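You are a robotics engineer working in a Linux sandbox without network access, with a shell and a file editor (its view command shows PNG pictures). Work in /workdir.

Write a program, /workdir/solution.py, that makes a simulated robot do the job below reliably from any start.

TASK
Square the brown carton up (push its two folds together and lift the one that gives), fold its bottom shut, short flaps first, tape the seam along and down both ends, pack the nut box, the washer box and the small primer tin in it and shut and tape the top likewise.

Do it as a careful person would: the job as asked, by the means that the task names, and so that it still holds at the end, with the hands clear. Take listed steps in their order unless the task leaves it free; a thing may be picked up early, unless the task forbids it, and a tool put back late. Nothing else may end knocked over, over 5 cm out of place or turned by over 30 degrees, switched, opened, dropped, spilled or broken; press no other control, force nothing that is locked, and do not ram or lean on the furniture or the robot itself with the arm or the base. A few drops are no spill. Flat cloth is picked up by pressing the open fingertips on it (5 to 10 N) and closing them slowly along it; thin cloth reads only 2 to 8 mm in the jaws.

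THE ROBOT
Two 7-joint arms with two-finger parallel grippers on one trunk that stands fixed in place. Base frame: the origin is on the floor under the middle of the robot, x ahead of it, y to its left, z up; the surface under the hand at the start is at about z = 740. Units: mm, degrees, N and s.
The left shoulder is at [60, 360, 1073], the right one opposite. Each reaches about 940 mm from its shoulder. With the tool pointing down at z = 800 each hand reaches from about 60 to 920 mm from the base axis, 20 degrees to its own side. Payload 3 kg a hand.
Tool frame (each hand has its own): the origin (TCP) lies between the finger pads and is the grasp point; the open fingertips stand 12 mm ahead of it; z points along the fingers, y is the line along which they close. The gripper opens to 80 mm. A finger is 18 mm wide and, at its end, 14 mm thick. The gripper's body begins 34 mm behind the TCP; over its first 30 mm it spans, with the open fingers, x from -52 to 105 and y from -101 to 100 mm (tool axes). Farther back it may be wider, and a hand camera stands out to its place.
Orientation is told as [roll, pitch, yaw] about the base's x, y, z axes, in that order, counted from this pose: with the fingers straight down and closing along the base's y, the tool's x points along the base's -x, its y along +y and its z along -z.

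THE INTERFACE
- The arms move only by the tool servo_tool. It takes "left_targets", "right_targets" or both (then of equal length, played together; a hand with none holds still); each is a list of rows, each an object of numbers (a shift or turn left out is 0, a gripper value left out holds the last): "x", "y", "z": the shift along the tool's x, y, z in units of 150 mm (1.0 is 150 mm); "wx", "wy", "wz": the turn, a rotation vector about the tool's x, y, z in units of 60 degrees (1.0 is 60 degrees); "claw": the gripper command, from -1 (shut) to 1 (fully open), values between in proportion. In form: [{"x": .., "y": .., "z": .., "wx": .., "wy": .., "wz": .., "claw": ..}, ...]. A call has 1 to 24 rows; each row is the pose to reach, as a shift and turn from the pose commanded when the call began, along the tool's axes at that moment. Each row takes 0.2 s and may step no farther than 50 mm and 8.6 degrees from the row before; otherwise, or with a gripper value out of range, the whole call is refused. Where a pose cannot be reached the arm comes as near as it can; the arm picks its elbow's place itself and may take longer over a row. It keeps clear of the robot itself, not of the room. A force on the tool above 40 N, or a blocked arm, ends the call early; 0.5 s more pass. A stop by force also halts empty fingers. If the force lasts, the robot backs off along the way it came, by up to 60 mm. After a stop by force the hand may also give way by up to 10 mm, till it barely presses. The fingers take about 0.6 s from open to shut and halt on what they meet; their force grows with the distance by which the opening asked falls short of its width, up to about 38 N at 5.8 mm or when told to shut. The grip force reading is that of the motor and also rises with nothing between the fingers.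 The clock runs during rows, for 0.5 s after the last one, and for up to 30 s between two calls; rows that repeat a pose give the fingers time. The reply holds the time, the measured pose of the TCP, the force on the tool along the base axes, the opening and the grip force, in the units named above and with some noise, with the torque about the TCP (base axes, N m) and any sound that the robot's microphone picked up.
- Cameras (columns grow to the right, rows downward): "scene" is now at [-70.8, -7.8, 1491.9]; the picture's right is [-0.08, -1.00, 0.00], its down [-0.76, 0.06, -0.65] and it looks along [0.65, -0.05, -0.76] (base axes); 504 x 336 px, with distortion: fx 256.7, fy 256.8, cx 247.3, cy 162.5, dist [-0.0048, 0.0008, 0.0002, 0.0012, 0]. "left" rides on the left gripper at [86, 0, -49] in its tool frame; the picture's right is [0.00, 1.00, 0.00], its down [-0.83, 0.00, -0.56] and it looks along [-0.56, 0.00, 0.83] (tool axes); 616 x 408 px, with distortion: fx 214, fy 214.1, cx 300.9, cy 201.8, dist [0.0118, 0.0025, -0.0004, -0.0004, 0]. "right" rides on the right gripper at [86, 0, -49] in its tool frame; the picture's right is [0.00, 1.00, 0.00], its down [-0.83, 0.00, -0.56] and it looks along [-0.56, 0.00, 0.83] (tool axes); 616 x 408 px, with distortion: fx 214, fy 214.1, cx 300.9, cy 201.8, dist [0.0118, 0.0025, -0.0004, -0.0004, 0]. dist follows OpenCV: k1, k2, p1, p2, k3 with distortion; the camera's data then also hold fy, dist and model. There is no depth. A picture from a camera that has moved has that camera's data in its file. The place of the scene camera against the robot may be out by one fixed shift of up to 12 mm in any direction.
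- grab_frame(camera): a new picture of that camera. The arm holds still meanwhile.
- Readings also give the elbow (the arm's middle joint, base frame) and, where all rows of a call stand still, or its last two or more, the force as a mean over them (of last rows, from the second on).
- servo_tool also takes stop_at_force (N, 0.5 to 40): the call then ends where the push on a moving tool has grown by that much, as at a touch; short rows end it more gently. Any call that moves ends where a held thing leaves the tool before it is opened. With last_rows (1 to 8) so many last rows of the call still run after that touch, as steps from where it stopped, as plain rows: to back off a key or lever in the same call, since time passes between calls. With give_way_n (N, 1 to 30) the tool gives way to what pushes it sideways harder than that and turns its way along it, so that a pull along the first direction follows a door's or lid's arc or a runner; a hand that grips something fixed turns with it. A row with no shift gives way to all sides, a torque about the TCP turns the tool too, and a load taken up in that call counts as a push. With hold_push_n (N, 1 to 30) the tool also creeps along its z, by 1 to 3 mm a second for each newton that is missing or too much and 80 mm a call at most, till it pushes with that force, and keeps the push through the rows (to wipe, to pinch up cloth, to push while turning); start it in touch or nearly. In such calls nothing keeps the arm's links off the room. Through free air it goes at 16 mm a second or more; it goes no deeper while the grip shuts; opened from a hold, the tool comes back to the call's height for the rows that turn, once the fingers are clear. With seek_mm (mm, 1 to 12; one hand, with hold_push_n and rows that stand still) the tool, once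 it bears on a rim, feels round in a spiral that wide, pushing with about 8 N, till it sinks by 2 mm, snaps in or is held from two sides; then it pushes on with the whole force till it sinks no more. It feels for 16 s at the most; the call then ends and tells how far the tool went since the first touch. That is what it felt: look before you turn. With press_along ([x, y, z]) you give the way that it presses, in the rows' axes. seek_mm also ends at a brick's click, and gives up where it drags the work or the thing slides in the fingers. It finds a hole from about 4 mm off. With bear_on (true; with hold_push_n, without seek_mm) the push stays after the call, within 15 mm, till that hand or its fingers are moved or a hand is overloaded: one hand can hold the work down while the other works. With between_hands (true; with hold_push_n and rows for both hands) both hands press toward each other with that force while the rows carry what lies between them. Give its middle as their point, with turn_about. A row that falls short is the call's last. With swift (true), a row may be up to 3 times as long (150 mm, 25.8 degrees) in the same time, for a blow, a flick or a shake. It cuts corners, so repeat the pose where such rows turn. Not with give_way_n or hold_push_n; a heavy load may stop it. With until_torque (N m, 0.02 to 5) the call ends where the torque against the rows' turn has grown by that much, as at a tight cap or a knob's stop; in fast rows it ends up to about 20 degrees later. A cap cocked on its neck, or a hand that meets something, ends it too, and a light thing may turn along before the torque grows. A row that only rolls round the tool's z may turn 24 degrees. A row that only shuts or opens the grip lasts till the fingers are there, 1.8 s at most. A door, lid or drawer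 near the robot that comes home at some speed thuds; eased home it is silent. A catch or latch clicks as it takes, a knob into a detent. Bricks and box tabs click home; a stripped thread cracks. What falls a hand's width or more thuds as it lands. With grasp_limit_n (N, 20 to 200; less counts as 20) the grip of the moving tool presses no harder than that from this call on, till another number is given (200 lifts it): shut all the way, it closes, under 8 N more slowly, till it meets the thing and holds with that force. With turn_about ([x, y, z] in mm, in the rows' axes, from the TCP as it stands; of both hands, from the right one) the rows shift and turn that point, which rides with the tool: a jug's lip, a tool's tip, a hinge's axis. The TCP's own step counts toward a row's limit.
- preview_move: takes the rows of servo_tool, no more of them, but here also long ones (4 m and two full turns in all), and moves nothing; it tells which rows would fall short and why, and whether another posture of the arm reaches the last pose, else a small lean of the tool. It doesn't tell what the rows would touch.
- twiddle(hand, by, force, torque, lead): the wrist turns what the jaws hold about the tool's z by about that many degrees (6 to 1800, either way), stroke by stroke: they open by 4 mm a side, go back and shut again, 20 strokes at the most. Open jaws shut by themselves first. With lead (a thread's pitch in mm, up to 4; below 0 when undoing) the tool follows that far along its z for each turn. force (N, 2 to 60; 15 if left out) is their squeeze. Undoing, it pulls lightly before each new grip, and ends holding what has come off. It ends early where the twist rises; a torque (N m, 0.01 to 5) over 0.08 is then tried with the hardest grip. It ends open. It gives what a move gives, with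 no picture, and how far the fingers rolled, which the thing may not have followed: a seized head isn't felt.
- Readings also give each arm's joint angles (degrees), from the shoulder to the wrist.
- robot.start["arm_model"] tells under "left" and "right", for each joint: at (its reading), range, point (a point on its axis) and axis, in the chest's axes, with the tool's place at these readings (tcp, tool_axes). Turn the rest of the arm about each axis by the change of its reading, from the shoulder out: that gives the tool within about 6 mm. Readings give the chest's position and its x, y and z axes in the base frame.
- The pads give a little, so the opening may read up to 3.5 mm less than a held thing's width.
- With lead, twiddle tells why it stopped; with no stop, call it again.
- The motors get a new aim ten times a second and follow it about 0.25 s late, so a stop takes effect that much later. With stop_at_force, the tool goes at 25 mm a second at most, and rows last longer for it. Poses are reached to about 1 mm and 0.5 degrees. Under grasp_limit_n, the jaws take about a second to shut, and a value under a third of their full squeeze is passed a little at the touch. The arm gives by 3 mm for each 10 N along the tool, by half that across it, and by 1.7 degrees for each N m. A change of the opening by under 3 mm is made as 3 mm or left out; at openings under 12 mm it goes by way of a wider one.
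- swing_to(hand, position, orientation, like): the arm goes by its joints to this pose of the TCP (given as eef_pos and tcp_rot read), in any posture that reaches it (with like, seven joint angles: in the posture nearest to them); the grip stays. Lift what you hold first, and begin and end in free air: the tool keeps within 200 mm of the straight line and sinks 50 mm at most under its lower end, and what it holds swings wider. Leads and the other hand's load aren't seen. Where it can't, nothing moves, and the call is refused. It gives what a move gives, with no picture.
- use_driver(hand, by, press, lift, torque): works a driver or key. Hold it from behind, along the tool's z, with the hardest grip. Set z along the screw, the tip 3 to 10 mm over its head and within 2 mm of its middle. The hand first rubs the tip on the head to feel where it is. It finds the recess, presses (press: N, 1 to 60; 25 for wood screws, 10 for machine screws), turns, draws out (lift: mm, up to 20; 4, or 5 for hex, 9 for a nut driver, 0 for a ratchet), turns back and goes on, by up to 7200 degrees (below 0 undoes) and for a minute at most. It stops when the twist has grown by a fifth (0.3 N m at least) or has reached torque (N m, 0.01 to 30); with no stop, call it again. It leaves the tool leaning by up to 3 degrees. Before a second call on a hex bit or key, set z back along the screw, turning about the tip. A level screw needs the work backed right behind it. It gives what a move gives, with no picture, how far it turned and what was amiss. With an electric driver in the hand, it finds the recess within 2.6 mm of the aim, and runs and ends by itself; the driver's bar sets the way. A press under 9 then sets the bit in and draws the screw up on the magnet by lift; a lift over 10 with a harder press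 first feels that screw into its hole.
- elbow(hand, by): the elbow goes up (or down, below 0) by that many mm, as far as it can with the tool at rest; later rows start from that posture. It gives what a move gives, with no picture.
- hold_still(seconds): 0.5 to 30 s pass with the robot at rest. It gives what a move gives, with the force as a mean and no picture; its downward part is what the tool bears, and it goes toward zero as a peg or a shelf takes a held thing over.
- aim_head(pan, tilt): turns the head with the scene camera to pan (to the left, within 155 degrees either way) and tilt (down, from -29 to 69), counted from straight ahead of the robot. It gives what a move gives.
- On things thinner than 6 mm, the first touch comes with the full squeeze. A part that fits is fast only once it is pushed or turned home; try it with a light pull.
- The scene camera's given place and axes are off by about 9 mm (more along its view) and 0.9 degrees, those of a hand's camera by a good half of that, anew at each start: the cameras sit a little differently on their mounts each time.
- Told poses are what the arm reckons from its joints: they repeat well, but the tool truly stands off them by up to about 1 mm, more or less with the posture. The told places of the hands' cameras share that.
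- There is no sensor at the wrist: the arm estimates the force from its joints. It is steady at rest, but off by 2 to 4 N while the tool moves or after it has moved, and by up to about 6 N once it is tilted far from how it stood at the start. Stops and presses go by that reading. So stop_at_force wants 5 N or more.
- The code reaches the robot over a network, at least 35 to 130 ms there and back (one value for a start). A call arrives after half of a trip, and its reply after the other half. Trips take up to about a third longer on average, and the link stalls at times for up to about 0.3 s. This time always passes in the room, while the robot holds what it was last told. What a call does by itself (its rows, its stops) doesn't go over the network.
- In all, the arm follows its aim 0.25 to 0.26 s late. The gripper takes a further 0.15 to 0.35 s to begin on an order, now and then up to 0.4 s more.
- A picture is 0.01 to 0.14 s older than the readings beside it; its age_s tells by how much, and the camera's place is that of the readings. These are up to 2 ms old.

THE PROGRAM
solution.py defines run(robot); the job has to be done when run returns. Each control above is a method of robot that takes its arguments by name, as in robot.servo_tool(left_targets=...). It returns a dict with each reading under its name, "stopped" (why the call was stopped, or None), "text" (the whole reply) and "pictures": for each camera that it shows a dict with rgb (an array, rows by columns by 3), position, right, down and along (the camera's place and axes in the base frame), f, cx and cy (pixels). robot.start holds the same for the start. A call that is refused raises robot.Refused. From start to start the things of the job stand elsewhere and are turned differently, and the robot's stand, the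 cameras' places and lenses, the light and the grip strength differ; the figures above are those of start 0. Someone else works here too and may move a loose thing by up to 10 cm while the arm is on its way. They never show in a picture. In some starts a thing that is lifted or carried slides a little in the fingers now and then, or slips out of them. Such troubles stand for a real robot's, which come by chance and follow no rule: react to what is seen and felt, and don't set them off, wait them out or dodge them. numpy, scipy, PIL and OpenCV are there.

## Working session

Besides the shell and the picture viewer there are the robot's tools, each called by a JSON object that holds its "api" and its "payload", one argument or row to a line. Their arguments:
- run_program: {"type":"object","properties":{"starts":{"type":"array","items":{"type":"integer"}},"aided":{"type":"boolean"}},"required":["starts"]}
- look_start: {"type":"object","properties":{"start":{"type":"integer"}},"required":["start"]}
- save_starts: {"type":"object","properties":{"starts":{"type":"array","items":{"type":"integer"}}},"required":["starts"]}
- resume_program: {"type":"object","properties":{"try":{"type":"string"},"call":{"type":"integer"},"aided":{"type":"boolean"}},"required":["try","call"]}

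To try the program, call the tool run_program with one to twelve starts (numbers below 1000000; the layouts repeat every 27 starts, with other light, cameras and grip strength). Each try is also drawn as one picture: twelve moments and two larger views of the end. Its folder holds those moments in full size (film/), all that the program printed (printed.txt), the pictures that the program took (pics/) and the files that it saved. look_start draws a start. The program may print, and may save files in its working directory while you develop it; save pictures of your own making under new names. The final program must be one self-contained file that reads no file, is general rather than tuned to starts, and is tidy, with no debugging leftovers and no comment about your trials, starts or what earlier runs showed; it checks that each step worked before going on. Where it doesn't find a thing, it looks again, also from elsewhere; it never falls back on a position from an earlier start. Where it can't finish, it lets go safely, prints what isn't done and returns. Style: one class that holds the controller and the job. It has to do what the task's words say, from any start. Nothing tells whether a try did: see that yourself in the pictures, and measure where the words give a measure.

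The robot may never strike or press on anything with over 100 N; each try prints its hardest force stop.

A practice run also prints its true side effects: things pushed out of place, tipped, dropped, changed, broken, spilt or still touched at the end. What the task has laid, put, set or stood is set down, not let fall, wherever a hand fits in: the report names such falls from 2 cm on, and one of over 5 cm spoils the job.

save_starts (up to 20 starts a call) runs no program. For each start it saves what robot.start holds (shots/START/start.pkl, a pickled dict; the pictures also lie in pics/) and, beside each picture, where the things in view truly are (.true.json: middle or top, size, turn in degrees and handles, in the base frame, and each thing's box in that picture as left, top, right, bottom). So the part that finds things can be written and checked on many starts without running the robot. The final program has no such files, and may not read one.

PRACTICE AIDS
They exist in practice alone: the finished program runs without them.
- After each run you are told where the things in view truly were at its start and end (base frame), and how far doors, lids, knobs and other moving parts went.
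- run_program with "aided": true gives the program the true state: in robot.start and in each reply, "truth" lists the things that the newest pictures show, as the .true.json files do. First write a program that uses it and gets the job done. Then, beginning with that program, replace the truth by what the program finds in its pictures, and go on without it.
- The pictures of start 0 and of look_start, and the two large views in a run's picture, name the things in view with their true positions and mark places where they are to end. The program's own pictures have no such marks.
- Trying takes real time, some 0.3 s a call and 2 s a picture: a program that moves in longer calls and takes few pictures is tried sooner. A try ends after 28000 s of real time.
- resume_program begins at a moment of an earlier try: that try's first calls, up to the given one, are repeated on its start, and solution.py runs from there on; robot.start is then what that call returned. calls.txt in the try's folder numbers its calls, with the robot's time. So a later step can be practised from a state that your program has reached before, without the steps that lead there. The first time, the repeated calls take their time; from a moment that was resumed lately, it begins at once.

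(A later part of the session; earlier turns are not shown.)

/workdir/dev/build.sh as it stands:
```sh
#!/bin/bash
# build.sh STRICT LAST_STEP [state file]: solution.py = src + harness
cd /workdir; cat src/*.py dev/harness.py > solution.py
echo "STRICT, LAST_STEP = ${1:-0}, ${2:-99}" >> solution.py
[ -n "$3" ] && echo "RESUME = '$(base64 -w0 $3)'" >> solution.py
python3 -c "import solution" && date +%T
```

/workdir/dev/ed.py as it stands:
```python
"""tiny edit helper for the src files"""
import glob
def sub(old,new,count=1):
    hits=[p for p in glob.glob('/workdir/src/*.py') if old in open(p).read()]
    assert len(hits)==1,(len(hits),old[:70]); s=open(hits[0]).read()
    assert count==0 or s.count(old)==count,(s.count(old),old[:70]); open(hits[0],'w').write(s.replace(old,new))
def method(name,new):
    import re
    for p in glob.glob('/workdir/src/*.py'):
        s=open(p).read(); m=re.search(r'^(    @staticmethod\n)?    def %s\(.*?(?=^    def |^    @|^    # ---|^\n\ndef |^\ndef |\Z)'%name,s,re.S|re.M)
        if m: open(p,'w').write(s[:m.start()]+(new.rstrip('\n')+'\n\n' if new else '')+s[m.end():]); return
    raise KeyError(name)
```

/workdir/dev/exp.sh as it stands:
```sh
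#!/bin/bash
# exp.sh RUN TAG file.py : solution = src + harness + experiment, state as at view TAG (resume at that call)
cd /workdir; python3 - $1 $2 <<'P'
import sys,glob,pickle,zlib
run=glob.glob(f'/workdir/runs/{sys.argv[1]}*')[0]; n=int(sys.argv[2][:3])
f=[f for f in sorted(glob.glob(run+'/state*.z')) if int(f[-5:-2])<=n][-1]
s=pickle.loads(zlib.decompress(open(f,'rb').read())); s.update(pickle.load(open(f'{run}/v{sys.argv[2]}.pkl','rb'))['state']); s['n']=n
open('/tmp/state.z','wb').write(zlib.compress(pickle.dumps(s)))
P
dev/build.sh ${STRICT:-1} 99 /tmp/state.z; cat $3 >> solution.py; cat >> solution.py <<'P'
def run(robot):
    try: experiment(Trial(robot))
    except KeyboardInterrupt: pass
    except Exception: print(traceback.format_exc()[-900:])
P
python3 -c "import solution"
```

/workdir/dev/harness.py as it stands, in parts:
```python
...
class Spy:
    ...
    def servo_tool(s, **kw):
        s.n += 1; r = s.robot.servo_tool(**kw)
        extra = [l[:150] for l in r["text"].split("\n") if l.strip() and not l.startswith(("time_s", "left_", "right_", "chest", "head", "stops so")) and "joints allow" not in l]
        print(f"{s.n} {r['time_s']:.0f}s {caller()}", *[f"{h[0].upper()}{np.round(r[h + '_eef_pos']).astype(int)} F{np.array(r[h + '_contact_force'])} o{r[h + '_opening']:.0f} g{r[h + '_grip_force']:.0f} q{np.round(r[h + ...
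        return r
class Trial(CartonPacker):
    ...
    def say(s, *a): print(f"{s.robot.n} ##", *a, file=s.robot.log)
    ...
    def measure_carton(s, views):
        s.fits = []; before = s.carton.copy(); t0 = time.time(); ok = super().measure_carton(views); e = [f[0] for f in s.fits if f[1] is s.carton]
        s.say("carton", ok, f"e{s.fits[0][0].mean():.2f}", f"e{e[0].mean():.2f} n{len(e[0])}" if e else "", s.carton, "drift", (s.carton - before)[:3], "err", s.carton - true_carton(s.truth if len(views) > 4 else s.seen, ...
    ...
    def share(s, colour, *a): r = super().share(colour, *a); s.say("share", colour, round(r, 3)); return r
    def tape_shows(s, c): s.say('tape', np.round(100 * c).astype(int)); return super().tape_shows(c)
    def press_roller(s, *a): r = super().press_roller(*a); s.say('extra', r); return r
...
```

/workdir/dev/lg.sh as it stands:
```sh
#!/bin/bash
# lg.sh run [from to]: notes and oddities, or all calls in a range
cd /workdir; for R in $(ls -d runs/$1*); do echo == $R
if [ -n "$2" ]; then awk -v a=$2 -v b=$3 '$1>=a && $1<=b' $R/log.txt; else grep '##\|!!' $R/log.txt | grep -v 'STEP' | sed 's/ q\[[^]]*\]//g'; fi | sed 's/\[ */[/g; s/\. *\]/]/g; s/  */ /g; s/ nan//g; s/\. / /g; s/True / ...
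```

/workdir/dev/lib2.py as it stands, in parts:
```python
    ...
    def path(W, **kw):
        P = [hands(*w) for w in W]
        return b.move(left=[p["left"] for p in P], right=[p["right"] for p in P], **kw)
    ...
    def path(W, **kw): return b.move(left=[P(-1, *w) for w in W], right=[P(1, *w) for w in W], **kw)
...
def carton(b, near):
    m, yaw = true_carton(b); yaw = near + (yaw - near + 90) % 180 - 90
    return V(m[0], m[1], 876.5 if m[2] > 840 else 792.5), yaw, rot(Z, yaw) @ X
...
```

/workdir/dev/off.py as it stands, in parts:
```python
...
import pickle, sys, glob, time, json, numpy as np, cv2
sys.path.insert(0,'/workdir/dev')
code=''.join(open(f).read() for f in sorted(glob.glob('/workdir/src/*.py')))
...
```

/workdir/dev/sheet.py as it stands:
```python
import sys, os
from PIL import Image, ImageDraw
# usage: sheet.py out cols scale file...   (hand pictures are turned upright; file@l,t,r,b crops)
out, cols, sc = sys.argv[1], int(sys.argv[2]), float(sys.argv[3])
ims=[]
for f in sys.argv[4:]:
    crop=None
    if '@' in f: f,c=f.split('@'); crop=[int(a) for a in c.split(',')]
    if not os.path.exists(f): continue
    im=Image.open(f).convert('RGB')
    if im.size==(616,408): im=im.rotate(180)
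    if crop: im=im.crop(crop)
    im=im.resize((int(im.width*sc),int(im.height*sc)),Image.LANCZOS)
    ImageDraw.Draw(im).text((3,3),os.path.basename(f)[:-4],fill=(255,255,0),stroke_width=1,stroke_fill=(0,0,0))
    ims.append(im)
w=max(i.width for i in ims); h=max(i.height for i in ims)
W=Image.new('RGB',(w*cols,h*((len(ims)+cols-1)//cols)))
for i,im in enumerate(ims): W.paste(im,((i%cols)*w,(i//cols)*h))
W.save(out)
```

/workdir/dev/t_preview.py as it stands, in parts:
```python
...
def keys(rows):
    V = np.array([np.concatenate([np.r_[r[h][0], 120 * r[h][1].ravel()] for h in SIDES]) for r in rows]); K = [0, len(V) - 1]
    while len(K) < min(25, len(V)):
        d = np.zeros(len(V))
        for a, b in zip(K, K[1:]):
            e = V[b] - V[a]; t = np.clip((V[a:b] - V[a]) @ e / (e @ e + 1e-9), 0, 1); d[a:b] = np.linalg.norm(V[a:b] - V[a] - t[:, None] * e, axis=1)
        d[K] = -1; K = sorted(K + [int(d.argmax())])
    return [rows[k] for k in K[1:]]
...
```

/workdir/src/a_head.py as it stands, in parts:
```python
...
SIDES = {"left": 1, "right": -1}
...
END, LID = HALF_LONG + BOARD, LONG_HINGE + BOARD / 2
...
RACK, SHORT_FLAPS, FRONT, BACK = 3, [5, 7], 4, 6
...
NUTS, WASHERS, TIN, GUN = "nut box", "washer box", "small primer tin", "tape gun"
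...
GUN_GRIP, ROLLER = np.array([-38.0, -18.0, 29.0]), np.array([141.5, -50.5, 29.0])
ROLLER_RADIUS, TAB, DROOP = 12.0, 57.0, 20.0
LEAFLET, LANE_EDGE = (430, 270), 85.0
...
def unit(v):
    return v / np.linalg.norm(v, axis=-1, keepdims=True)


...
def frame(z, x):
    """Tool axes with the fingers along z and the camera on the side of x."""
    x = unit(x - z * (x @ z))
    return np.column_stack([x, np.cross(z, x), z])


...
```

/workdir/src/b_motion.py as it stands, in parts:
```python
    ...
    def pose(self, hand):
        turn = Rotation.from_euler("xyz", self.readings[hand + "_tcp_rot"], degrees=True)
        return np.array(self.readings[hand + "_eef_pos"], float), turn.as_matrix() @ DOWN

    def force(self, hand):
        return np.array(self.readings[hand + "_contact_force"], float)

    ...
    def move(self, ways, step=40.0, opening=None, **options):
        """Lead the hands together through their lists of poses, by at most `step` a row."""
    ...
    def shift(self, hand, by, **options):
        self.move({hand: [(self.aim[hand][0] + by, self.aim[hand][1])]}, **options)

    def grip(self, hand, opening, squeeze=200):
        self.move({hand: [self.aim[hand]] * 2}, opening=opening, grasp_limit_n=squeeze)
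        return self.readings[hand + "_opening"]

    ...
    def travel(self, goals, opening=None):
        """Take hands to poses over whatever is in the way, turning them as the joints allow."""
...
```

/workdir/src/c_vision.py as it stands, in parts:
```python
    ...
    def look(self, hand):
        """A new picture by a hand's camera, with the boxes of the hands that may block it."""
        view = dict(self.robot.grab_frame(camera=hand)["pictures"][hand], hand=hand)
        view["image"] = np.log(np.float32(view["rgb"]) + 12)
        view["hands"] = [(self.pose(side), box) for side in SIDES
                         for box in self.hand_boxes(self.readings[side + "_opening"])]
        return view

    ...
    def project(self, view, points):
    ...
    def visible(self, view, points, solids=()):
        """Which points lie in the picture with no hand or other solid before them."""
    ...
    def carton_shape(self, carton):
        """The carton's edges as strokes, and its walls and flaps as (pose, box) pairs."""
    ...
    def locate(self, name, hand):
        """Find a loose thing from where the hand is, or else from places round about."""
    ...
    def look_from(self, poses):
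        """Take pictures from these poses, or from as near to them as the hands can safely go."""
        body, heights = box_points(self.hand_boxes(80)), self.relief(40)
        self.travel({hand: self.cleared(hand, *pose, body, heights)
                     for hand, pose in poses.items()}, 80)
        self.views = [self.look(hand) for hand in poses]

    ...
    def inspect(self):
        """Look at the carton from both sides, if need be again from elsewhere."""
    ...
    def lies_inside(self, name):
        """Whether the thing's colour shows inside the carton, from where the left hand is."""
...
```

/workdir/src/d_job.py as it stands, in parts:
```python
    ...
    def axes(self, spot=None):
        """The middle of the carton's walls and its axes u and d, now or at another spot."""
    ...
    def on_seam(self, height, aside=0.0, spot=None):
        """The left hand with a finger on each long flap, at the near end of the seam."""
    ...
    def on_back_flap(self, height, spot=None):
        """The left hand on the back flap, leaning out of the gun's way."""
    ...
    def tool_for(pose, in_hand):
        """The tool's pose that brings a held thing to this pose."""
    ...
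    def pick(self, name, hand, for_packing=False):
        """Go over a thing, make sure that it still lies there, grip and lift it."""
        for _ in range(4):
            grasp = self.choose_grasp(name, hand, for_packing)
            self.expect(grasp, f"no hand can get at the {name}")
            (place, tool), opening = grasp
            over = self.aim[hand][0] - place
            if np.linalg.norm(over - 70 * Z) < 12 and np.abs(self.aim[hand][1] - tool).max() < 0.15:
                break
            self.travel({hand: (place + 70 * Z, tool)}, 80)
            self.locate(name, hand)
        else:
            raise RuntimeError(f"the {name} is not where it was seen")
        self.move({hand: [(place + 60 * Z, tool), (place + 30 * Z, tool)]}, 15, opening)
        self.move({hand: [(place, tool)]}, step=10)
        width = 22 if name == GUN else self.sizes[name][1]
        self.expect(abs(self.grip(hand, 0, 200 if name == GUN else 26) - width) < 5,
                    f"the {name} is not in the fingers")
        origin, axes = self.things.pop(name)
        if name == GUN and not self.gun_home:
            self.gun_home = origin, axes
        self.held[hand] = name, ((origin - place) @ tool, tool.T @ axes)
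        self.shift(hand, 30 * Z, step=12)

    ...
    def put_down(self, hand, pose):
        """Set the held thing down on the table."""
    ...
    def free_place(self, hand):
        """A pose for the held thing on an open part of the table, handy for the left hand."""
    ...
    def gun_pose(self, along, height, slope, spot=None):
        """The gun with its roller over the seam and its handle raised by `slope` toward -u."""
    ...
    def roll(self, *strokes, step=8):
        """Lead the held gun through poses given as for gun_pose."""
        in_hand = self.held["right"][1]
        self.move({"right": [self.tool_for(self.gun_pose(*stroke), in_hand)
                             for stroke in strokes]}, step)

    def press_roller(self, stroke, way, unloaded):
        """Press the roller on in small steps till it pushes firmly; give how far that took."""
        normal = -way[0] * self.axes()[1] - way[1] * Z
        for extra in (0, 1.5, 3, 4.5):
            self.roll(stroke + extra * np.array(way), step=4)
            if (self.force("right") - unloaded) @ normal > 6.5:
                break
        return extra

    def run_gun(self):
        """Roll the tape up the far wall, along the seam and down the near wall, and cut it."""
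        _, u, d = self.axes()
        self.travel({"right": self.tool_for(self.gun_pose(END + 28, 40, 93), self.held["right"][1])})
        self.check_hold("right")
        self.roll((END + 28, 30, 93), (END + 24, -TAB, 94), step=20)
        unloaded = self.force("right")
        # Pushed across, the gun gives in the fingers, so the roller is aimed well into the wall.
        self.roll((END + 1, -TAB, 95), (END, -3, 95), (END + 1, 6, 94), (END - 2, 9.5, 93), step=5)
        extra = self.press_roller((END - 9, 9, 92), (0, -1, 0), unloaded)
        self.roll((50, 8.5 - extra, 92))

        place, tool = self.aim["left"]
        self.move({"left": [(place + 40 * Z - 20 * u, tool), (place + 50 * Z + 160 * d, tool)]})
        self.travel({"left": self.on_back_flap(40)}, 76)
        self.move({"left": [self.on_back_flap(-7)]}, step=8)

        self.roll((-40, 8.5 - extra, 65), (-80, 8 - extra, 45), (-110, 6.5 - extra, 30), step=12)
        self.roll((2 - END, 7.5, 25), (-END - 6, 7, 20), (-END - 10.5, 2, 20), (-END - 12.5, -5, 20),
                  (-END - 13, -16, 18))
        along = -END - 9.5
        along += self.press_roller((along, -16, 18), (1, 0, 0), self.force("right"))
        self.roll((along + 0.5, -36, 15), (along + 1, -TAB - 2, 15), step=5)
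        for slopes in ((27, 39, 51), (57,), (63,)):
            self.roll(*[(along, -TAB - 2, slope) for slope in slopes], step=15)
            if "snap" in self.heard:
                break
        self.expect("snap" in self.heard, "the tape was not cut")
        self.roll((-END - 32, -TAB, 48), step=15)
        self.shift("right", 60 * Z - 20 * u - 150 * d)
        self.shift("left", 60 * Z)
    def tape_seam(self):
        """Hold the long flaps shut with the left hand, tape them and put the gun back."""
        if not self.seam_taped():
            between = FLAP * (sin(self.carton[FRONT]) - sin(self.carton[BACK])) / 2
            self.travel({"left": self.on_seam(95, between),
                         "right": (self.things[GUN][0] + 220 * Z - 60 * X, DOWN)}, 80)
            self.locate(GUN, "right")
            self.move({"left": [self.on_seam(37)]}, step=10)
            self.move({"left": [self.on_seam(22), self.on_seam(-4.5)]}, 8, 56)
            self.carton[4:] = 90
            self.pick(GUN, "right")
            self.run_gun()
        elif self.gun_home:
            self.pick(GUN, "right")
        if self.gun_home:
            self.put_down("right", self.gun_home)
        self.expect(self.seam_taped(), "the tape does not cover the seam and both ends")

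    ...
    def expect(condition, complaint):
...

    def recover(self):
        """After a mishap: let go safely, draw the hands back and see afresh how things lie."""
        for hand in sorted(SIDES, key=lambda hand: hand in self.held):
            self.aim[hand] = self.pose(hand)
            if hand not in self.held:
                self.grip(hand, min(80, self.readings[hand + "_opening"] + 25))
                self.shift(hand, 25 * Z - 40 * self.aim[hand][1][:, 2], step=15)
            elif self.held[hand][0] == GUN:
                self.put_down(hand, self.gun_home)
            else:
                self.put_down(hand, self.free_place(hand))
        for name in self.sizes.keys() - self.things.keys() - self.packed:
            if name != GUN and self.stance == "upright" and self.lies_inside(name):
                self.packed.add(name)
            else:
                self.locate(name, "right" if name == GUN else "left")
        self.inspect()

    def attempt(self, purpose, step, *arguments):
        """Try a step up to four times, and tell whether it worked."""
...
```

```bash
cd /workdir; W=220 dev/lg.sh 065
```

```text
== runs/065_start12
106 measure tape gun m1.00 e0.39 [674.3 -627.1 -7] err [0.3 -0.1 0] tilt 0
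110 measure tape gun m0.87 e0.38 [675.3 -627.4 -7.1] err [1.3 -0.4 -0.1] tilt 0
117 hold tape gun e0.45 n64 [-0.8 -0.3 -0.2 -0]
119 267s run_gun<tape_seam R[763 -162 1116] F[-0.3 1.3 -3.4] o22 g25 !! heard: rip, rip
120 268s press_roller<run_gun R[754 -163 1118] F[4.8 1 0.3] o22 g25 !! heard: rip
121 extra 1.5
123 273s run_gun<tape_seam L[489 -38 988] F[0.5 -0.4 -1] o56 g0 !! heard: snap
128 289s run_gun<tape_seam R[314 -226 1024] F[-4.4 0.6 -5] o22 g24 !! stopped in row 10 (right hand): the force on the tool passed its limit at 60 N (the readings are from after the stop); the commanded pose is now the m
128 RECOVER
136 MOVED tape gun [808.0, -155.0, 1108.0] [682.0, -628.0, 769.0] -7.0 0
136 measure tape gun m0.72 e0.39 [683.3 -628.2 -7.2] err [1.3 -0.2 -0.2] tilt 0
139 carton False e0.03 [601.2 -184.1 8 89.7 90 90 90 90] drift [0 0 0] err [335.2 38.9 5 2.7 0.3] 3s
142 carton False e0.04 [601.2 -184.1 8 89.7 90 90 90 90] drift [0 0 0] err [335.2 39.4 5 2.7 0.2] 4s
142 RECOVER
149 carton False e0.03 [601.2 -184.1 8 89.7 90 90 90 90] drift [0 0 0] err [335.2 39.4 5 2.7 0.1] 3s
152 carton False e0.04 [601.2 -184.1 8 89.7 90 90 90 90] drift [0 0 0] err [335.2 39.4 5 2.7 0.2] 3s
152 RECOVER
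159 carton False e0.03 [601.2 -184.1 8 89.7 90 90 90 90] drift [0 0 0] err [335.7 39.4 5 2.4 0.1] 3s
162 carton False e0.03 [601.2 -184.1 8 89.7 90 90 90 90] drift [0 0 0] err [336.2 39.4 5 2.7 0.2] 3s
162 RECOVER
169 carton False e0.04 [601.2 -184.1 8 89.7 90 90 90 90] drift [0 0 0] err [336.2 39.4 5 2.7 0.2] 3s
172 carton False e0.03 [601.2 -184.1 8 89.7 90 90 90 90] drift [0 0 0] err [336.2 39.4 5 2.7 0.3] 3s
172 RECOVER
179 carton False e0.04 [601.2 -184.1 8 89.7 90 90 90 90] drift [0 0 0] err [336.2 39.4 5 2.7 0.2] 3s
182 carton False e0.03 [601.2 -184.1 8 89.7 90 90 90 90] drift [0 0 0] err [336.7 39.4 5 2.4 0.3] 3s
182 RECOVER
189 carton False e0.04 [601.2 -184.1 8 89.7 90 90 90 90] drift [0 0 0] err [336.7 39.4 5 2.4 0.2] 3s
192 carton False e0.03 [601.2 -184.1 8 89.7 90 90 90 90] drift [0 0 0] err [337.2 39.4 5 2.7 0.3] 3s
192 RECOVER
199 carton False e0.03 [601.2 -184.1 8 89.7 90 90 90 90] drift [0 0 0] err [337.2 39.4 5 2.7 0.3] 3s
202 carton False e0.04 [601.2 -184.1 8 89.7 90 90 90 90] drift [0 0 0] err [337.2 39.9 5 2.7 0.4] 3s
```

```bash
cd /workdir; W=200 dev/lg.sh 065 116 135; ls runs/065*/film
```

```text
== runs/065_start12
116 260s travel<run_gun R[793 -157 1146] F[-2.2 -0.5 -7.6] o22 g24 q[-15 50 24 62 70 90 75] 
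117 hold tape gun e0.45 n64 [-0.8 -0.3 -0.2 -0]
118 262s run_gun<tape_seam R[791 -158 1049] F[-4.8 -0.1 -5.9] o22 g24 q[-14 56 24 64 69 89 68] 
119 267s run_gun<tape_seam R[763 -162 1116] F[-0.3 1.3 -3.4] o22 g25 q[-18 45 25 75 71 89 68] !! heard: rip, rip
120 268s press_roller<run_gun R[754 -163 1118] F[4.8 1 0.3] o22 g25 q[-19 42 26 78 72 89 64] !! heard: rip
121 269s press_roller<run_gun R[754 -164 1118] F[5 1.1 2.2] o22 g24 q[-19 43 26 78 72 89 64] 
121 extra 1.5
122 271s run_gun<tape_seam R[692 -172 1116] F[5.1 1.7 -0.8] o30 g24 q[-24 31 26 96 74 90 57] 
123 273s run_gun<tape_seam L[489 -38 988] F[0.5 -0.4 -1] o56 g0 q[30 10 15 121 -12 46 60] !! heard: snap
124 277s travel<run_gun L[642 -116 984] F[0.6 1.5 0] o76 g0 q[2 38 40 97 6 29 -56] 
125 279s run_gun<tape_seam L[642 -116 936] F[0.6 1.3 0.9] o76 g0 q[3 43 39 97 5 24 -57] 
126 283s run_gun<tape_seam R[462 -204 1096] F[-2.3 -0.7 -6] o22 g24 q[-33 -4 24 142 78 103 5] 
127 286s run_gun<tape_seam R[355 -220 1051] F[-1.7 -0.8 -6.6] o22 g24 q[-36 -15 22 160 73 107 -29] 
128 289s run_gun<tape_seam R[314 -226 1024] F[-4.4 0.6 -5] o22 g24 q[-36 -19 20 166 69 105 -43] !! stopped in row 10 (right hand): the force on the tool passed its limit at 60 N (the readings are from
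128 RECOVER
129 290s grip<recover L[642 -116 937] F[0.6 2.2 1] o80 g0 q[3 43 39 98 5 24 -57] 
130 292s recover L[639 -93 994] F[0.1 1 -0.1] o80 g0 q[-2 36 43 100 7 29 -57] 
131 296s travel<put_down R[635 -639 850] F[0.2 -0.6 -6.3] o22 g24 q[-32 33 7 107 -4 41 -16] 
132 298s lower<put_down R[636 -640 786] F[0 1 -3.5] o22 g24 q[-32 40 6 105 -5 35 -16] 
133 299s lower<put_down R[637 -640 771] F[-1 -0.7 2.8] o22 g24 q[-31 42 5 105 -5 33 -16] 
134 301s grip<lower R[636 -640 770] F[-0.5 -0.2 0.3] o45 g0 q[-31 42 5 105 -5 33 -16] 
135 302s put_down<recover R[635 -640 840] F[-0.8 1 -2.2] o45 g0 q[-32 34 6 107 -4 40 -16] 
00_231s.png
01_245s.png
02_259s.png
03_273s.png
04_289s.png
05_310s.png
06_327s.png
07_349s.png
08_370s.png
09_390s.png
10_414s.png
11_421s.png
```

View /workdir/runs/065_start12/film.png

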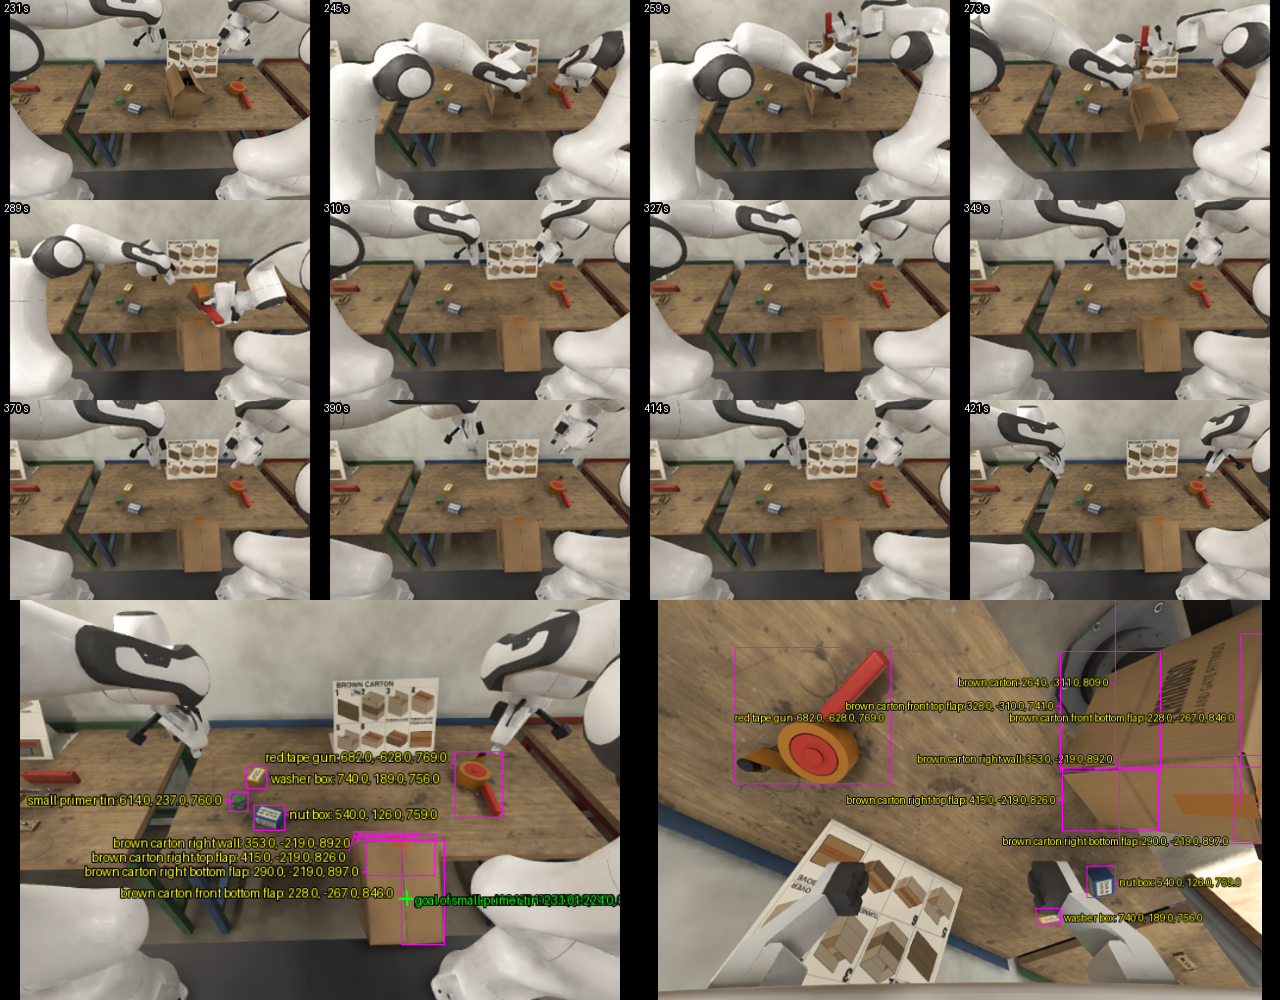

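```bash
cd /workdir; cat > /tmp/t.py <<'E'
import sys; sys.path.insert(0,'/workdir/dev')
from ed import *
sub('''                             for stroke in strokes]}, step)
''','''                             for stroke in strokes]}, step)
        self.expect(self.readings["right_opening"] < HANDLE + 1.5, "the roller is caught")
''')
sub("ROLLER_RADIUS, TAB, DROOP = 12.0, 57.0, 20.0","HANDLE, ROLLER_RADIUS, TAB, DROOP = 22.0, 12.0, 57.0, 20.0")
sub("width = 22 if name == GUN","width = HANDLE if name == GUN")
sub('''        unloaded = self.force("right")
        # Pushed''','''        # Pushed''')
sub('''(END + 1, 6, 94), (END - 2, 9.5, 93), step=5)
        extra = self.press_roller((END - 9, 9, 92), (0, -1, 0), unloaded)
        self.roll((50, 8.5 - extra, 92))
''','''(END + 3, 6, 94), (END, 14, 93),
                  (END - 14, 15, 92), step=5)
        extra = self.press_roller((END - 14, 9.5, 92), (0, -1, 0))
        self.roll((END - 40, 9 - extra, 92))
        self.roll((50, 9 - extra, 92))
''')
sub('''def press_roller(self, stroke, way, unloaded):''','''def press_roller(self, stroke, way):''')
sub('''        normal = -way[0] * self.axes()[1] - way[1] * Z
''','''        normal, unloaded = -way[0] * self.axes()[1] - way[1] * Z, self.force("right")
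''')
sub('''        for extra in (0, 1.5, 3, 4.5):
''','''        for extra in (0, 1.5, 3, 4.5, 6, 8):
''')
sub('''@ normal > 6.5:
                break
        return extra
''','''@ normal > 6.5:
                return extra
        raise RuntimeError("the roller does not bear on the carton")

    def hold_down(self, pose, opening=None):
        """Press the left hand on the long flaps, a little farther if they give."""
        unloaded = self.force("left")
        for extra in (0, 1.5, 3, 5):
            self.move({"left": [(pose[0] - extra * Z, pose[1])]}, 8, opening)
            if (self.force("left") - unloaded)[2] > 6:
                return
        raise RuntimeError("the left hand does not bear on the carton")
''')
sub('''(1, 0, 0), self.force("right"))''','''(1, 0, 0))''')
sub('''self.move({"left": [self.on_back_flap(-7)]}, step=8)''','''self.hold_down(self.on_back_flap(-7))''')
sub('''            self.move({"left": [self.on_seam(22), self.on_seam(-4.5)]}, 8, 56)
''','''            self.move({"left": [self.on_seam(22)]}, 8, 56)
            self.hold_down(self.on_seam(-4.5), unloaded)
''')
sub('''            self.move({"left": [self.on_seam(37)]}, step=10)
''','''            unloaded = self.force("left")
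            self.move({"left": [self.on_seam(37)]}, step=10)
''')
sub('''    def hold_down(self, pose, opening=None):
        """Press the left hand on the long flaps, a little farther if they give."""
        unloaded = self.force("left")
''','''    def hold_down(self, pose, unloaded):
        """Press the left hand on the long flaps, a little farther if they give."""
''')
sub("pose[1])]}, 8, opening)\n            if (self","pose[1])]}, step=8)\n            if (self")
sub("self.hold_down(self.on_back_flap(-7))",'self.hold_down(self.on_back_flap(-7), self.force("left"))')
method('recover','''    def recover(self):
        """After a mishap: let go safely, draw the hands back and see afresh how things lie."""
        for hand in sorted(SIDES, key=lambda hand: hand not in self.held):
            self.aim[hand] = self.pose(hand)
            if hand not in self.held:
                self.grip(hand, min(80, self.readings[hand + "_opening"] + 25))
                self.shift(hand, 25 * Z - 40 * self.aim[hand][1][:, 2], step=15)
            elif self.held[hand][0] == GUN:
                self.shift(hand, 30 * Z, step=8)
                self.put_down(hand, self.gun_home)
            else:
                self.put_down(hand, self.free_place(hand))
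        for name in self.sizes.keys() - self.things.keys() - self.packed:
            if name != GUN and self.stance == "upright" and self.lies_inside(name):
                self.packed.add(name)
            else:
                self.locate(name, "right" if name == GUN else "left")
        self.inspect()
''')
E
python3 /tmp/t.py; dev/build.sh 1 99 runs/059_start12/state102.z
```

```text
09:28:48
```

{"api": "resume_program", "payload": {
  "try": "059_start12",
  "call": 102,
  "aided": true
}}

```text
start 12: the program ran to its end; ended at 325 s after 49 calls; force stops 0; side effects: none; picture: runs/066_start12/film.png
truly, at the start (base frame, mm): nut box middle [540.0, 126.0, 759.0], turned -112.0 degrees; brown carton inside top [651.0, -181.0, 828.0], turned -137.0 degrees; washer box middle [722.0, 37.0, 756.0], turned -117.0 degrees; small primer tin middle [614.0, 237.0, 760.0], turned 70.0 degrees; brown carton back bottom flap middle [493.0, -260.0, 752.0], turned to 0.0 degrees (shut 90.0, open 0.0); brown carton back wall middle [557.0, -329.0, 752.0], turned to 178.0 degrees (shut 90.0, open 0.0); brown carton right bottom flap middle [470.0, -287.0, 745.0], turned to -0.0 degrees (shut 90.0, open 0.0); brown carton front bottom flap middle [617.0, -145.0, 742.0], turned to 0.0 degrees (shut 90.0, open 0.0); brown carton back top flap middle [621.0, -398.0, 752.0], turned to 0.0 degrees (shut 90.0, open 0.0); brown carton left bottom flap middle [646.0, -124.0, 749.0], turned to 0.0 degrees (shut 90.0, open 0.0); brown carton left wall middle [707.0, -190.0, 749.0], turned to 2.0 degrees (shut 90.0, open 0.0); brown carton front top flap middle [745.0, -282.0, 742.0], turned to 0.0 degrees (shut 90.0, open 0.0); brown carton left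 top flap middle [768.0, -256.0, 749.0], turned to 0.0 degrees (shut 90.0, open 0.0)
truly, at the end (base frame, mm): brown carton middle [615.0, -271.0, 876.0], turned 8.0 degrees; nut box middle [540.0, 126.0, 759.0], turned -112.0 degrees; brown carton inside top [602.0, -185.0, 921.0], turned 8.0 degrees; washer box middle [740.0, 189.0, 756.0], turned -20.0 degrees; small primer tin middle [614.0, 237.0, 760.0], turned 70.0 degrees; brown carton right bottom flap middle [680.0, -173.0, 923.0], turned to 90.0 degrees (shut 90.0, open 0.0); brown carton left bottom flap middle [525.0, -197.0, 923.0], turned to 90.0 degrees (shut 90.0, open 0.0); brown carton right wall middle [723.0, -167.0, 876.0], turned to 89.7 degrees (shut 90.0, open 0.0); brown carton left wall middle [482.0, -203.0, 876.0], turned to 89.7 degrees (shut 90.0, open 0.0); brown carton front bottom flap middle [609.0, -228.0, 927.0], turned to 90.2 degrees (shut 90.0, open 0.0); brown carton back bottom flap middle [596.0, -142.0, 927.0], turned to 90.3 degrees (shut 90.0, open 0.0); brown carton back wall middle [590.0, -99.0, 876.0], turned to 90.3 degrees (shut 90.0, open 0.0); carton leaflet middle [967.0, -318.0, 873.0], turned -87.0 degrees; brown carton right top flap middle [723.0, -167.0, 787.0], turned to -0.0 degrees (shut 90.0, open 0.0); brown carton left top flap middle [482.0, -203.0, 787.0], turned to 0.0 degrees (shut 90.0, open 0.0); brown carton front top flap middle [615.0, -270.0, 783.0], turned to 1.1 degrees (shut 90.0, open 0.0)
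truly, parts that move: brown carton back bottom flap turns from 90 (shut) to 0 (open) degrees: 0 at the start, 0 to 90.3 on the way, 90.3 at the end; brown carton back wall turns from 90 (shut) to 0 (open) degrees: 178 at the start, 90.1 to 178 on the way, 90.3 at the end; brown carton right bottom flap turns from 90 (shut) to 0 (open) degrees: -0 at the start, -0 to 90 on the way, 90 at the end; brown carton front bottom flap turns from 90 (shut) to 0 (open) degrees: 0 at the start, 0 to 90.3 on the way, 90.2 at the end; brown carton back top flap turns from 90 (shut) to 0 (open) degrees: 0 at the start, 0 to 1.5 on the way, 1.2 at the end; brown carton left bottom flap turns from 90 (shut) to 0 (open) degrees: 0 at the start, 0 to 90 on the way, 90 at the end; brown carton left wall turns from 90 (shut) to 0 (open) degrees: 2 at the start, 2 to 89.9 on the way, 89.7 at the end; brown carton front top flap turns from 90 (shut) to 0 (open) degrees: 0 at the start, 0 to 1.7 on the way, 1.1 at the end
Trying to tape the bottom: the tape does not cover the seam and both ends.
```

```bash
cd /workdir; W=220 dev/lg.sh 066
```

```text
== runs/066_start12
106 measure tape gun m1.00 e0.39 [674.4 -626.6 -7] err [0.4 0.4 -0] tilt 0
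111 measure tape gun m0.87 e0.38 [675.3 -627.4 -7.1] err [1.3 -0.4 -0.1] tilt 0
118 hold tape gun e0.45 n66 [-0.2 -0 -0.2 -0.1]
120 268s run_gun<tape_seam R[765 -161 1120] F[-3.3 -1 -7.2] o22 g24 !! heard: rip, rip
122 270s press_roller<run_gun R[748 -163 1118] F[-1.7 -0.4 1.7] o22 g24 !! heard: rip
122 extra 0
124 274s run_gun<tape_seam R[689 -171 1118] F[-0.2 -0.4 4.3] o22 g24 !! heard: rip
128 286s run_gun<tape_seam R[462 -204 1099] F[-0.2 -1.7 -1.3] o23 g24 !! heard: rip, rip, rip
129 289s run_gun<tape_seam R[354 -219 1053] F[-2 -0.8 -0.7] o22 g24 !! heard: rip, rip
132 294s press_roller<run_gun R[310 -225 998] F[-7.5 -2.8 -5.1] o22 g25 !! heard: rip
134 extra 4.5
135 298s run_gun<tape_seam R[309 -224 947] F[-8.1 -0.4 -4.9] o22 g24 !! heard: rip
136 300s run_gun<tape_seam R[386 -214 1030] F[-9.2 -0.4 -5.8] o22 g24 !! heard: snap
145 measure tape gun m0.71 e0.37 [677.2 -628.6 -7.4] err [2.2 -0.6 -0.4] tilt 0
149 carton e0.23 e0.23 n722 [604.2 -186.2 8.1 90.5 83.7 88.7 83.8 93.5] drift [3.1 -2.1 0.1] err [1.7 -1.2 0.1 0.2 -6.5 -1.3 -6.5 3.5] 1s
149 tape [12 12 13 13 13 14 13 14 15 15 14 13 13 12 11 11 10 10 0 0 15 15 15 0 17 17 18]
149 RECOVER
```

```bash
cd /workdir; W=130 dev/lg.sh 066 119 147 | sed 's/ q\[.*\]//'; python3 dev/sheet.py /tmp/o.png 2 1 runs/066*/v148l.png runs/066*/v149r.png
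```

```text
== runs/066_start12
119 264s run_gun<tape_seam R[792 -158 1048] F[-3.5 -0.8 -5] o22 g24 
120 268s run_gun<tape_seam R[765 -161 1120] F[-3.3 -1 -7.2] o22 g24 !! heard: rip, rip
121 270s run_gun<tape_seam R[748 -164 1122] F[-2.2 -0.9 -7] o22 g24 
122 270s press_roller<run_gun R[748 -163 1118] F[-1.7 -0.4 1.7] o22 g24 !! heard: rip
122 extra 0
123 272s run_gun<tape_seam R[722 -166 1118] F[-0.9 0.1 0] o22 g24 
124 274s run_gun<tape_seam R[689 -171 1118] F[-0.2 -0.4 4.3] o22 g24 !! heard: rip
125 276s run_gun<tape_seam L[489 -38 987] F[-0.3 -1.1 -0.3] o56 g0 
126 280s travel<run_gun L[642 -115 984] F[-0.3 2.4 1.2] o76 g0 
127 282s hold_down<run_gun L[642 -116 944] F[-0.6 0.6 13.1] o76 g0 
128 286s run_gun<tape_seam R[462 -204 1099] F[-0.2 -1.7 -1.3] o23 g24 !! heard: rip, rip, rip
129 289s run_gun<tape_seam R[354 -219 1053] F[-2 -0.8 -0.7] o22 g24 !! heard: rip, rip
130 292s run_gun<tape_seam R[307 -225 998] F[-2.2 -0.2 -5] o22 g24 
131 293s press_roller<run_gun R[309 -225 999] F[-5 -1.4 -6.8] o22 g24 
132 294s press_roller<run_gun R[310 -225 998] F[-7.5 -2.8 -5.1] o22 g25 !! heard: rip
133 294s press_roller<run_gun R[312 -225 999] F[-7.9 -2.9 -6] o22 g24 
134 295s press_roller<run_gun R[312 -225 999] F[-8.5 -2.8 -5.8] o22 g24 
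134 extra 4.5
135 298s run_gun<tape_seam R[309 -224 947] F[-8.1 -0.4 -4.9] o22 g24 !! heard: rip
136 300s run_gun<tape_seam R[386 -214 1030] F[-9.2 -0.4 -5.8] o22 g24 !! heard: snap
137 302s run_gun<tape_seam R[352 -219 1026] F[-2.4 0.6 -6.2] o22 g24 
138 303s run_gun<tape_seam R[352 -371 1087] F[-4.1 0.7 -8] o22 g24 
139 304s run_gun<tape_seam L[642 -115 996] F[-0.3 2 1.2] o76 g0 
140 308s travel<put_down R[635 -641 853] F[-0.4 0 -6.5] o22 g24 
141 310s lower<put_down R[635 -641 785] F[-1.2 0.1 -4.8] o22 g24 
142 311s lower<put_down R[635 -641 770] F[-1.4 -0.3 0.1] o22 g24 
143 312s grip<lower R[635 -640 769] F[-1.6 -1.2 0.3] o45 g0 
144 314s put_down<tape_seam R[635 -640 839] F[0.6 -1.3 -2.4] o45 g0 
145 measure tape gun m0.71 e0.37 [677.2 -628.6 -7.4] err [2.2 -0.6 -0.4] tilt 0
146 322s travel<seam_taped L[443 -68 1012] F[0.6 1.3 1.6] o80 g0 o80 g0 q[
147 324s travel<seam_taped L[423 -63 1014] F[0.5 0.9 -0.3] o80 g0 o80 
```

View /tmp/o.png

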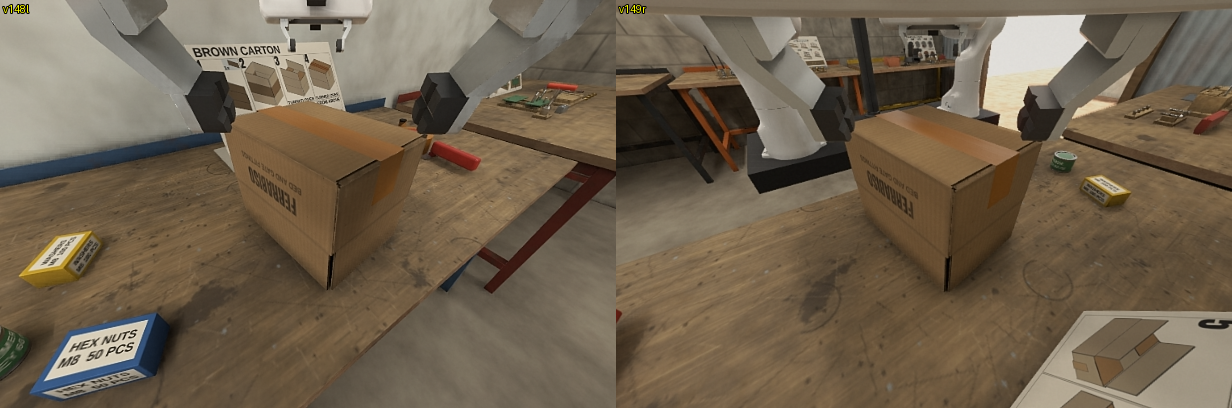

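```bash
cd /workdir; cat > /tmp/t.py <<'E'
import sys; sys.path.insert(0,'/workdir/dev')
from ed import *
sub("HANDLE + 1.5","HANDLE + 3")
sub('''            if (self.force("right") - unloaded) @ normal > 6.5:''','''            if "rip" in self.heard or (self.force("right") - unloaded) @ normal > 5.5:''')
sub("till it pushes firmly; give","till the tape takes; give")
sub("(along + 0.5, -36, 15), (along + 1, -TAB - 2, 15)","(along + 1.5, -24, 17), (along + 2.5, -TAB - 2, 15)")
sub('''        self.roll((END - 40, 9 - extra, 92))
        self.roll((50, 9 - extra, 92))''','''        self.roll((END - 40, 8.5 - extra, 92))
        self.roll((50, 8.5 - extra, 92))''')
method('tape_shows','')
method('seam_taped','''    def tape_contrasts(self):
        """How much redder the tape's track is than the card beside it, wherever it is in view."""
        (middle, u, d), walls = self.axes(), self.carton_shape(self.carton)[1][::3]
        track = [*product(range(-108, 109, 12), [LID + 1]),
                 *product((-END - 1, END + 1), LID - np.arange(14, 41, 8))]
        across, contrasts = np.outer([-14, -7, 7, 14, -42, -34, 34, 42], d), {}
        for view in self.views:
            redness = cv2.blur(view["image"][:, :, 0] - view["image"][:, :, 1], (3, 3))
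            for station in track:
                points = middle + station[0] * u + station[1] * Z + across
                if self.visible(view, points, walls).all():
                    columns, rows = np.rint(self.project(view, points)).astype(int).T
                    tape, card = redness[rows, columns].reshape(2, -1).mean(1)
                    contrasts[station] = max(contrasts.get(station, 0), tape - card)
        return list(contrasts.values())

    def seam_taped(self):
        """Whether the long flaps are shut, with tape all along them and down both end walls."""
        if self.carton[[FRONT, BACK]].min() < 70:
            return False
        middle, u, d = self.axes()
        corners = {hand: side * unit(0.9 * d - u) for hand, side in SIDES.items()}
        self.look_from({hand: (middle + 215 * out + (LID + 100) * Z, frame(unit(-Z - out / 3), out))
                        for hand, out in corners.items()})
        self.expect(self.measure_carton(self.views), "the carton does not show clearly")
        contrasts = self.tape_contrasts()
        return len(contrasts) > 20 and min(contrasts) > 0.04
''')
s=open('/workdir/dev/harness.py').read()
s=s.replace("def tape_shows(s, c): s.say('tape', np.round(100 * c).astype(int)); return super().tape_shows(c)","def tape_contrasts(s): c = super().tape_contrasts(); s.say('tape', len(c), np.round(100 * np.array(c)).astype(int)); return c")
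s=s.replace('''"!!" if extra else ""''','''"!!" if [e for e in extra if not e.strip().startswith("heard: rip")] else ""''')
open('/workdir/dev/harness.py','w').write(s)
E
python3 /tmp/t.py; dev/build.sh 1 99 runs/059_start12/state102.z
```

```text
09:31:44
```

{"api": "resume_program", "payload": {
  "try": "059_start12",
  "call": 102,
  "aided": true
}}

```text
start 12: the program ran to its end; ended at 261 s after 18 calls; force stops 0; side effects: parcel back bottom is still touched; parcel front bottom is still touched; parcel gun is still touched; picture: runs/067_start12/film.png
truly, at the start (base frame, mm): nut box middle [540.0, 126.0, 759.0], turned -112.0 degrees; brown carton inside top [651.0, -181.0, 828.0], turned -137.0 degrees; washer box middle [722.0, 37.0, 756.0], turned -117.0 degrees; small primer tin middle [614.0, 237.0, 760.0], turned 70.0 degrees; brown carton back bottom flap middle [493.0, -260.0, 752.0], turned to 0.0 degrees (shut 90.0, open 0.0); brown carton back wall middle [557.0, -329.0, 752.0], turned to 178.0 degrees (shut 90.0, open 0.0); brown carton right bottom flap middle [470.0, -287.0, 745.0], turned to -0.0 degrees (shut 90.0, open 0.0); brown carton front bottom flap middle [617.0, -145.0, 742.0], turned to 0.0 degrees (shut 90.0, open 0.0); brown carton back top flap middle [621.0, -398.0, 752.0], turned to 0.0 degrees (shut 90.0, open 0.0); brown carton left bottom flap middle [646.0, -124.0, 749.0], turned to 0.0 degrees (shut 90.0, open 0.0); brown carton left wall middle [707.0, -190.0, 749.0], turned to 2.0 degrees (shut 90.0, open 0.0); brown carton front top flap middle [745.0, -282.0, 742.0], turned to 0.0 degrees (shut 90.0, open 0.0); brown carton left top flap middle [768.0, -256.0, 749.0], turned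 to 0.0 degrees (shut 90.0, open 0.0)
truly, at the end (base frame, mm): brown carton middle [613.0, -272.0, 876.0], turned 8.0 degrees; nut box middle [540.0, 126.0, 759.0], turned -112.0 degrees; brown carton inside top [601.0, -186.0, 921.0], turned 8.0 degrees; washer box middle [740.0, 189.0, 756.0], turned -20.0 degrees; small primer tin middle [614.0, 237.0, 760.0], turned 70.0 degrees; brown carton left bottom flap middle [523.0, -198.0, 923.0], turned to 89.7 degrees (shut 90.0, open 0.0); red tape gun middle [806.0, -142.0, 1109.0], turned 107.0 degrees; brown carton left wall middle [480.0, -204.0, 876.0], turned to 89.8 degrees (shut 90.0, open 0.0); brown carton back bottom flap middle [595.0, -143.0, 927.0], turned to 90.0 degrees (shut 90.0, open 0.0); brown carton front bottom flap middle [607.0, -230.0, 927.0], turned to 89.9 degrees (shut 90.0, open 0.0); brown carton back wall middle [589.0, -100.0, 876.0], turned to 90.2 degrees (shut 90.0, open 0.0); brown carton left top flap middle [480.0, -204.0, 787.0], turned to 0.0 degrees (shut 90.0, open 0.0); brown carton right bottom flap middle [679.0, -175.0, 923.0], turned to 89.7 degrees (shut 90.0, open 0.0); brown carton back top flap middle [589.0, -102.0, 783.0], turned to 1.6 degrees (shut 90.0, open 0.0); brown carton right wall middle [722.0, -169.0, 876.0], turned to 89.8 degrees (shut 90.0, open 0.0); brown carton right top flap middle [722.0, -169.0, 787.0], turned to -0.0 degrees (shut 90.0, open 0.0)
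truly, parts that move: brown carton back bottom flap turns from 90 (shut) to 0 (open) degrees: 0 at the start, 0 to 90 on the way, 90 at the end; brown carton back wall turns from 90 (shut) to 0 (open) degrees: 178 at the start, 90.1 to 178 on the way, 90.2 at the end; brown carton right bottom flap turns from 90 (shut) to 0 (open) degrees: -0 at the start, -0 to 89.7 on the way, 89.7 at the end; brown carton front bottom flap turns from 90 (shut) to 0 (open) degrees: 0 at the start, 0 to 89.9 on the way, 89.9 at the end; brown carton back top flap turns from 90 (shut) to 0 (open) degrees: 0 at the start, 0 to 1.6 on the way, 1.6 at the end; brown carton left bottom flap turns from 90 (shut) to 0 (open) degrees: 0 at the start, 0 to 89.7 on the way, 89.7 at the end; brown carton left wall turns from 90 (shut) to 0 (open) degrees: 2 at the start, 2 to 89.9 on the way, 89.8 at the end; brown carton front top flap turns from 90 (shut) to 0 (open) degrees: 0 at the start, 0 to 2.3 on the way, 0.9 at the end
Trying to tape the bottom: the tape gun has turned in the fingers.
```

```bash
cd /workdir; W=220 dev/lg.sh 067
```

```text
== runs/067_start12
106 measure tape gun m1.00 e0.39 [674.3 -627.1 -7] err [0.3 -0.1 0] tilt 0
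111 measure tape gun m0.87 e0.39 [674.8 -627.4 -7.1] err [0.8 -0.4 -0.1] tilt 0
118 hold tape gun e0.16 n97 [13.2 -0.1 24.8 21]
118 RECOVER
```

```bash
cd /workdir; W=130 dev/lg.sh 067 106 118 ; cat > /tmp/x.py <<'E'
def experiment(s):
    def tilt(tag):
        s.look("right"); g = s.seen[GUN]; p, T = s.pose("right"); a = (np.array(g["handles"][0]) - g["centre"]) @ T
        print(tag, s.readings["time_s"], "turn", round(np.degrees(np.arctan2(-a[2], a[0])), 1), (g["centre"] - p) @ T, np.round(100 * np.array(s.readings["right_ft_torque"]) @ T))
    s.pick(GUN, "right"); tilt("lift")
    s.shift("right", 60 * Z, step=12); tilt("lift2")
    s.move({"right": [s.aim["right"]] * 20}); tilt("wait")
    for step in (20, 35, 49):
        s.shift("right", 97 * Z, step=step); tilt(f"up{step}")
        s.shift("right", -97 * Z, step=step); tilt(f"down{step}")
    real = s.move
    def parts(ways, step, opening=None):
        w = ways["right"]
        for k in range(0, len(w), 4): real({"right": w[k:k + 4]}, step); tilt(f"t{k} {s.aim['right'][0]} {s.aim['right'][1][2]}")
    s.move = parts
    s.travel({"right": s.tool_for(s.gun_pose(END + 28, 40, 93), s.held["right"][1])})
E
dev/exp.sh 067 111r /tmp/x.py
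```

```text
== runs/067_start12
106 measure tape gun m1.00 e0.39 [674.3 -627.1 -7] err [0.3 -0.1 0] tilt 0
107 241s tape_seam L[511 -197 982] F[0.1 0.7 4.7] o80 g0 q[40 34 16 86 -18 59 70] 
108 242s tape_seam L[511 -197 966] F[0 0.7 5] o56 g1 q[40 34 16 87 -19 57 70] 
109 244s hold_down<tape_seam L[511 -198 943] F[0.1 0.1 10] o54 g0 q[40 36 15 88 -19 55 71] 
110 246s travel<pick R[634 -641 839] F[-0.9 -1 0.1] o80 g0 q[-24 34 -2 107 2 39 -20] 
111 measure tape gun m0.87 e0.39 [674.8 -627.4 -7.1] err [0.8 -0.4 -0.1] tilt 0
112 251s pick<tape_seam R[635 -640 799] F[-0.1 -0.2 -1.3] o45 g0 q[-24 38 -2 106 2 35 -21] 
113 252s pick<tape_seam R[635 -641 768] F[-0.8 0.1 -0.5] o45 g0 q[-24 42 -2 105 2 33 -20] 
114 254s grip<pick R[634 -640 768] F[-0.8 0.3 -0.7] o22 g24 q[-24 42 -2 105 2 33 -20] 
115 255s pick<tape_seam R[634 -640 798] F[0.4 -2.3 -6.9] o22 g24 q[-24 38 -2 106 2 36 -20] 
116 260s travel<run_gun R[774 -211 1149] F[-1.4 -0.5 -5.9] o22 g24 q[-18 39 20 74 66 87 67] 
117 261s travel<run_gun R[793 -158 1146] F[-2 -1 -6.5] o22 g24 q[-15 50 24 62 71 90 75] 
118 hold tape gun e0.16 n97 [13.2 -0.1 24.8 21]
118 RECOVER
09:33:10
```

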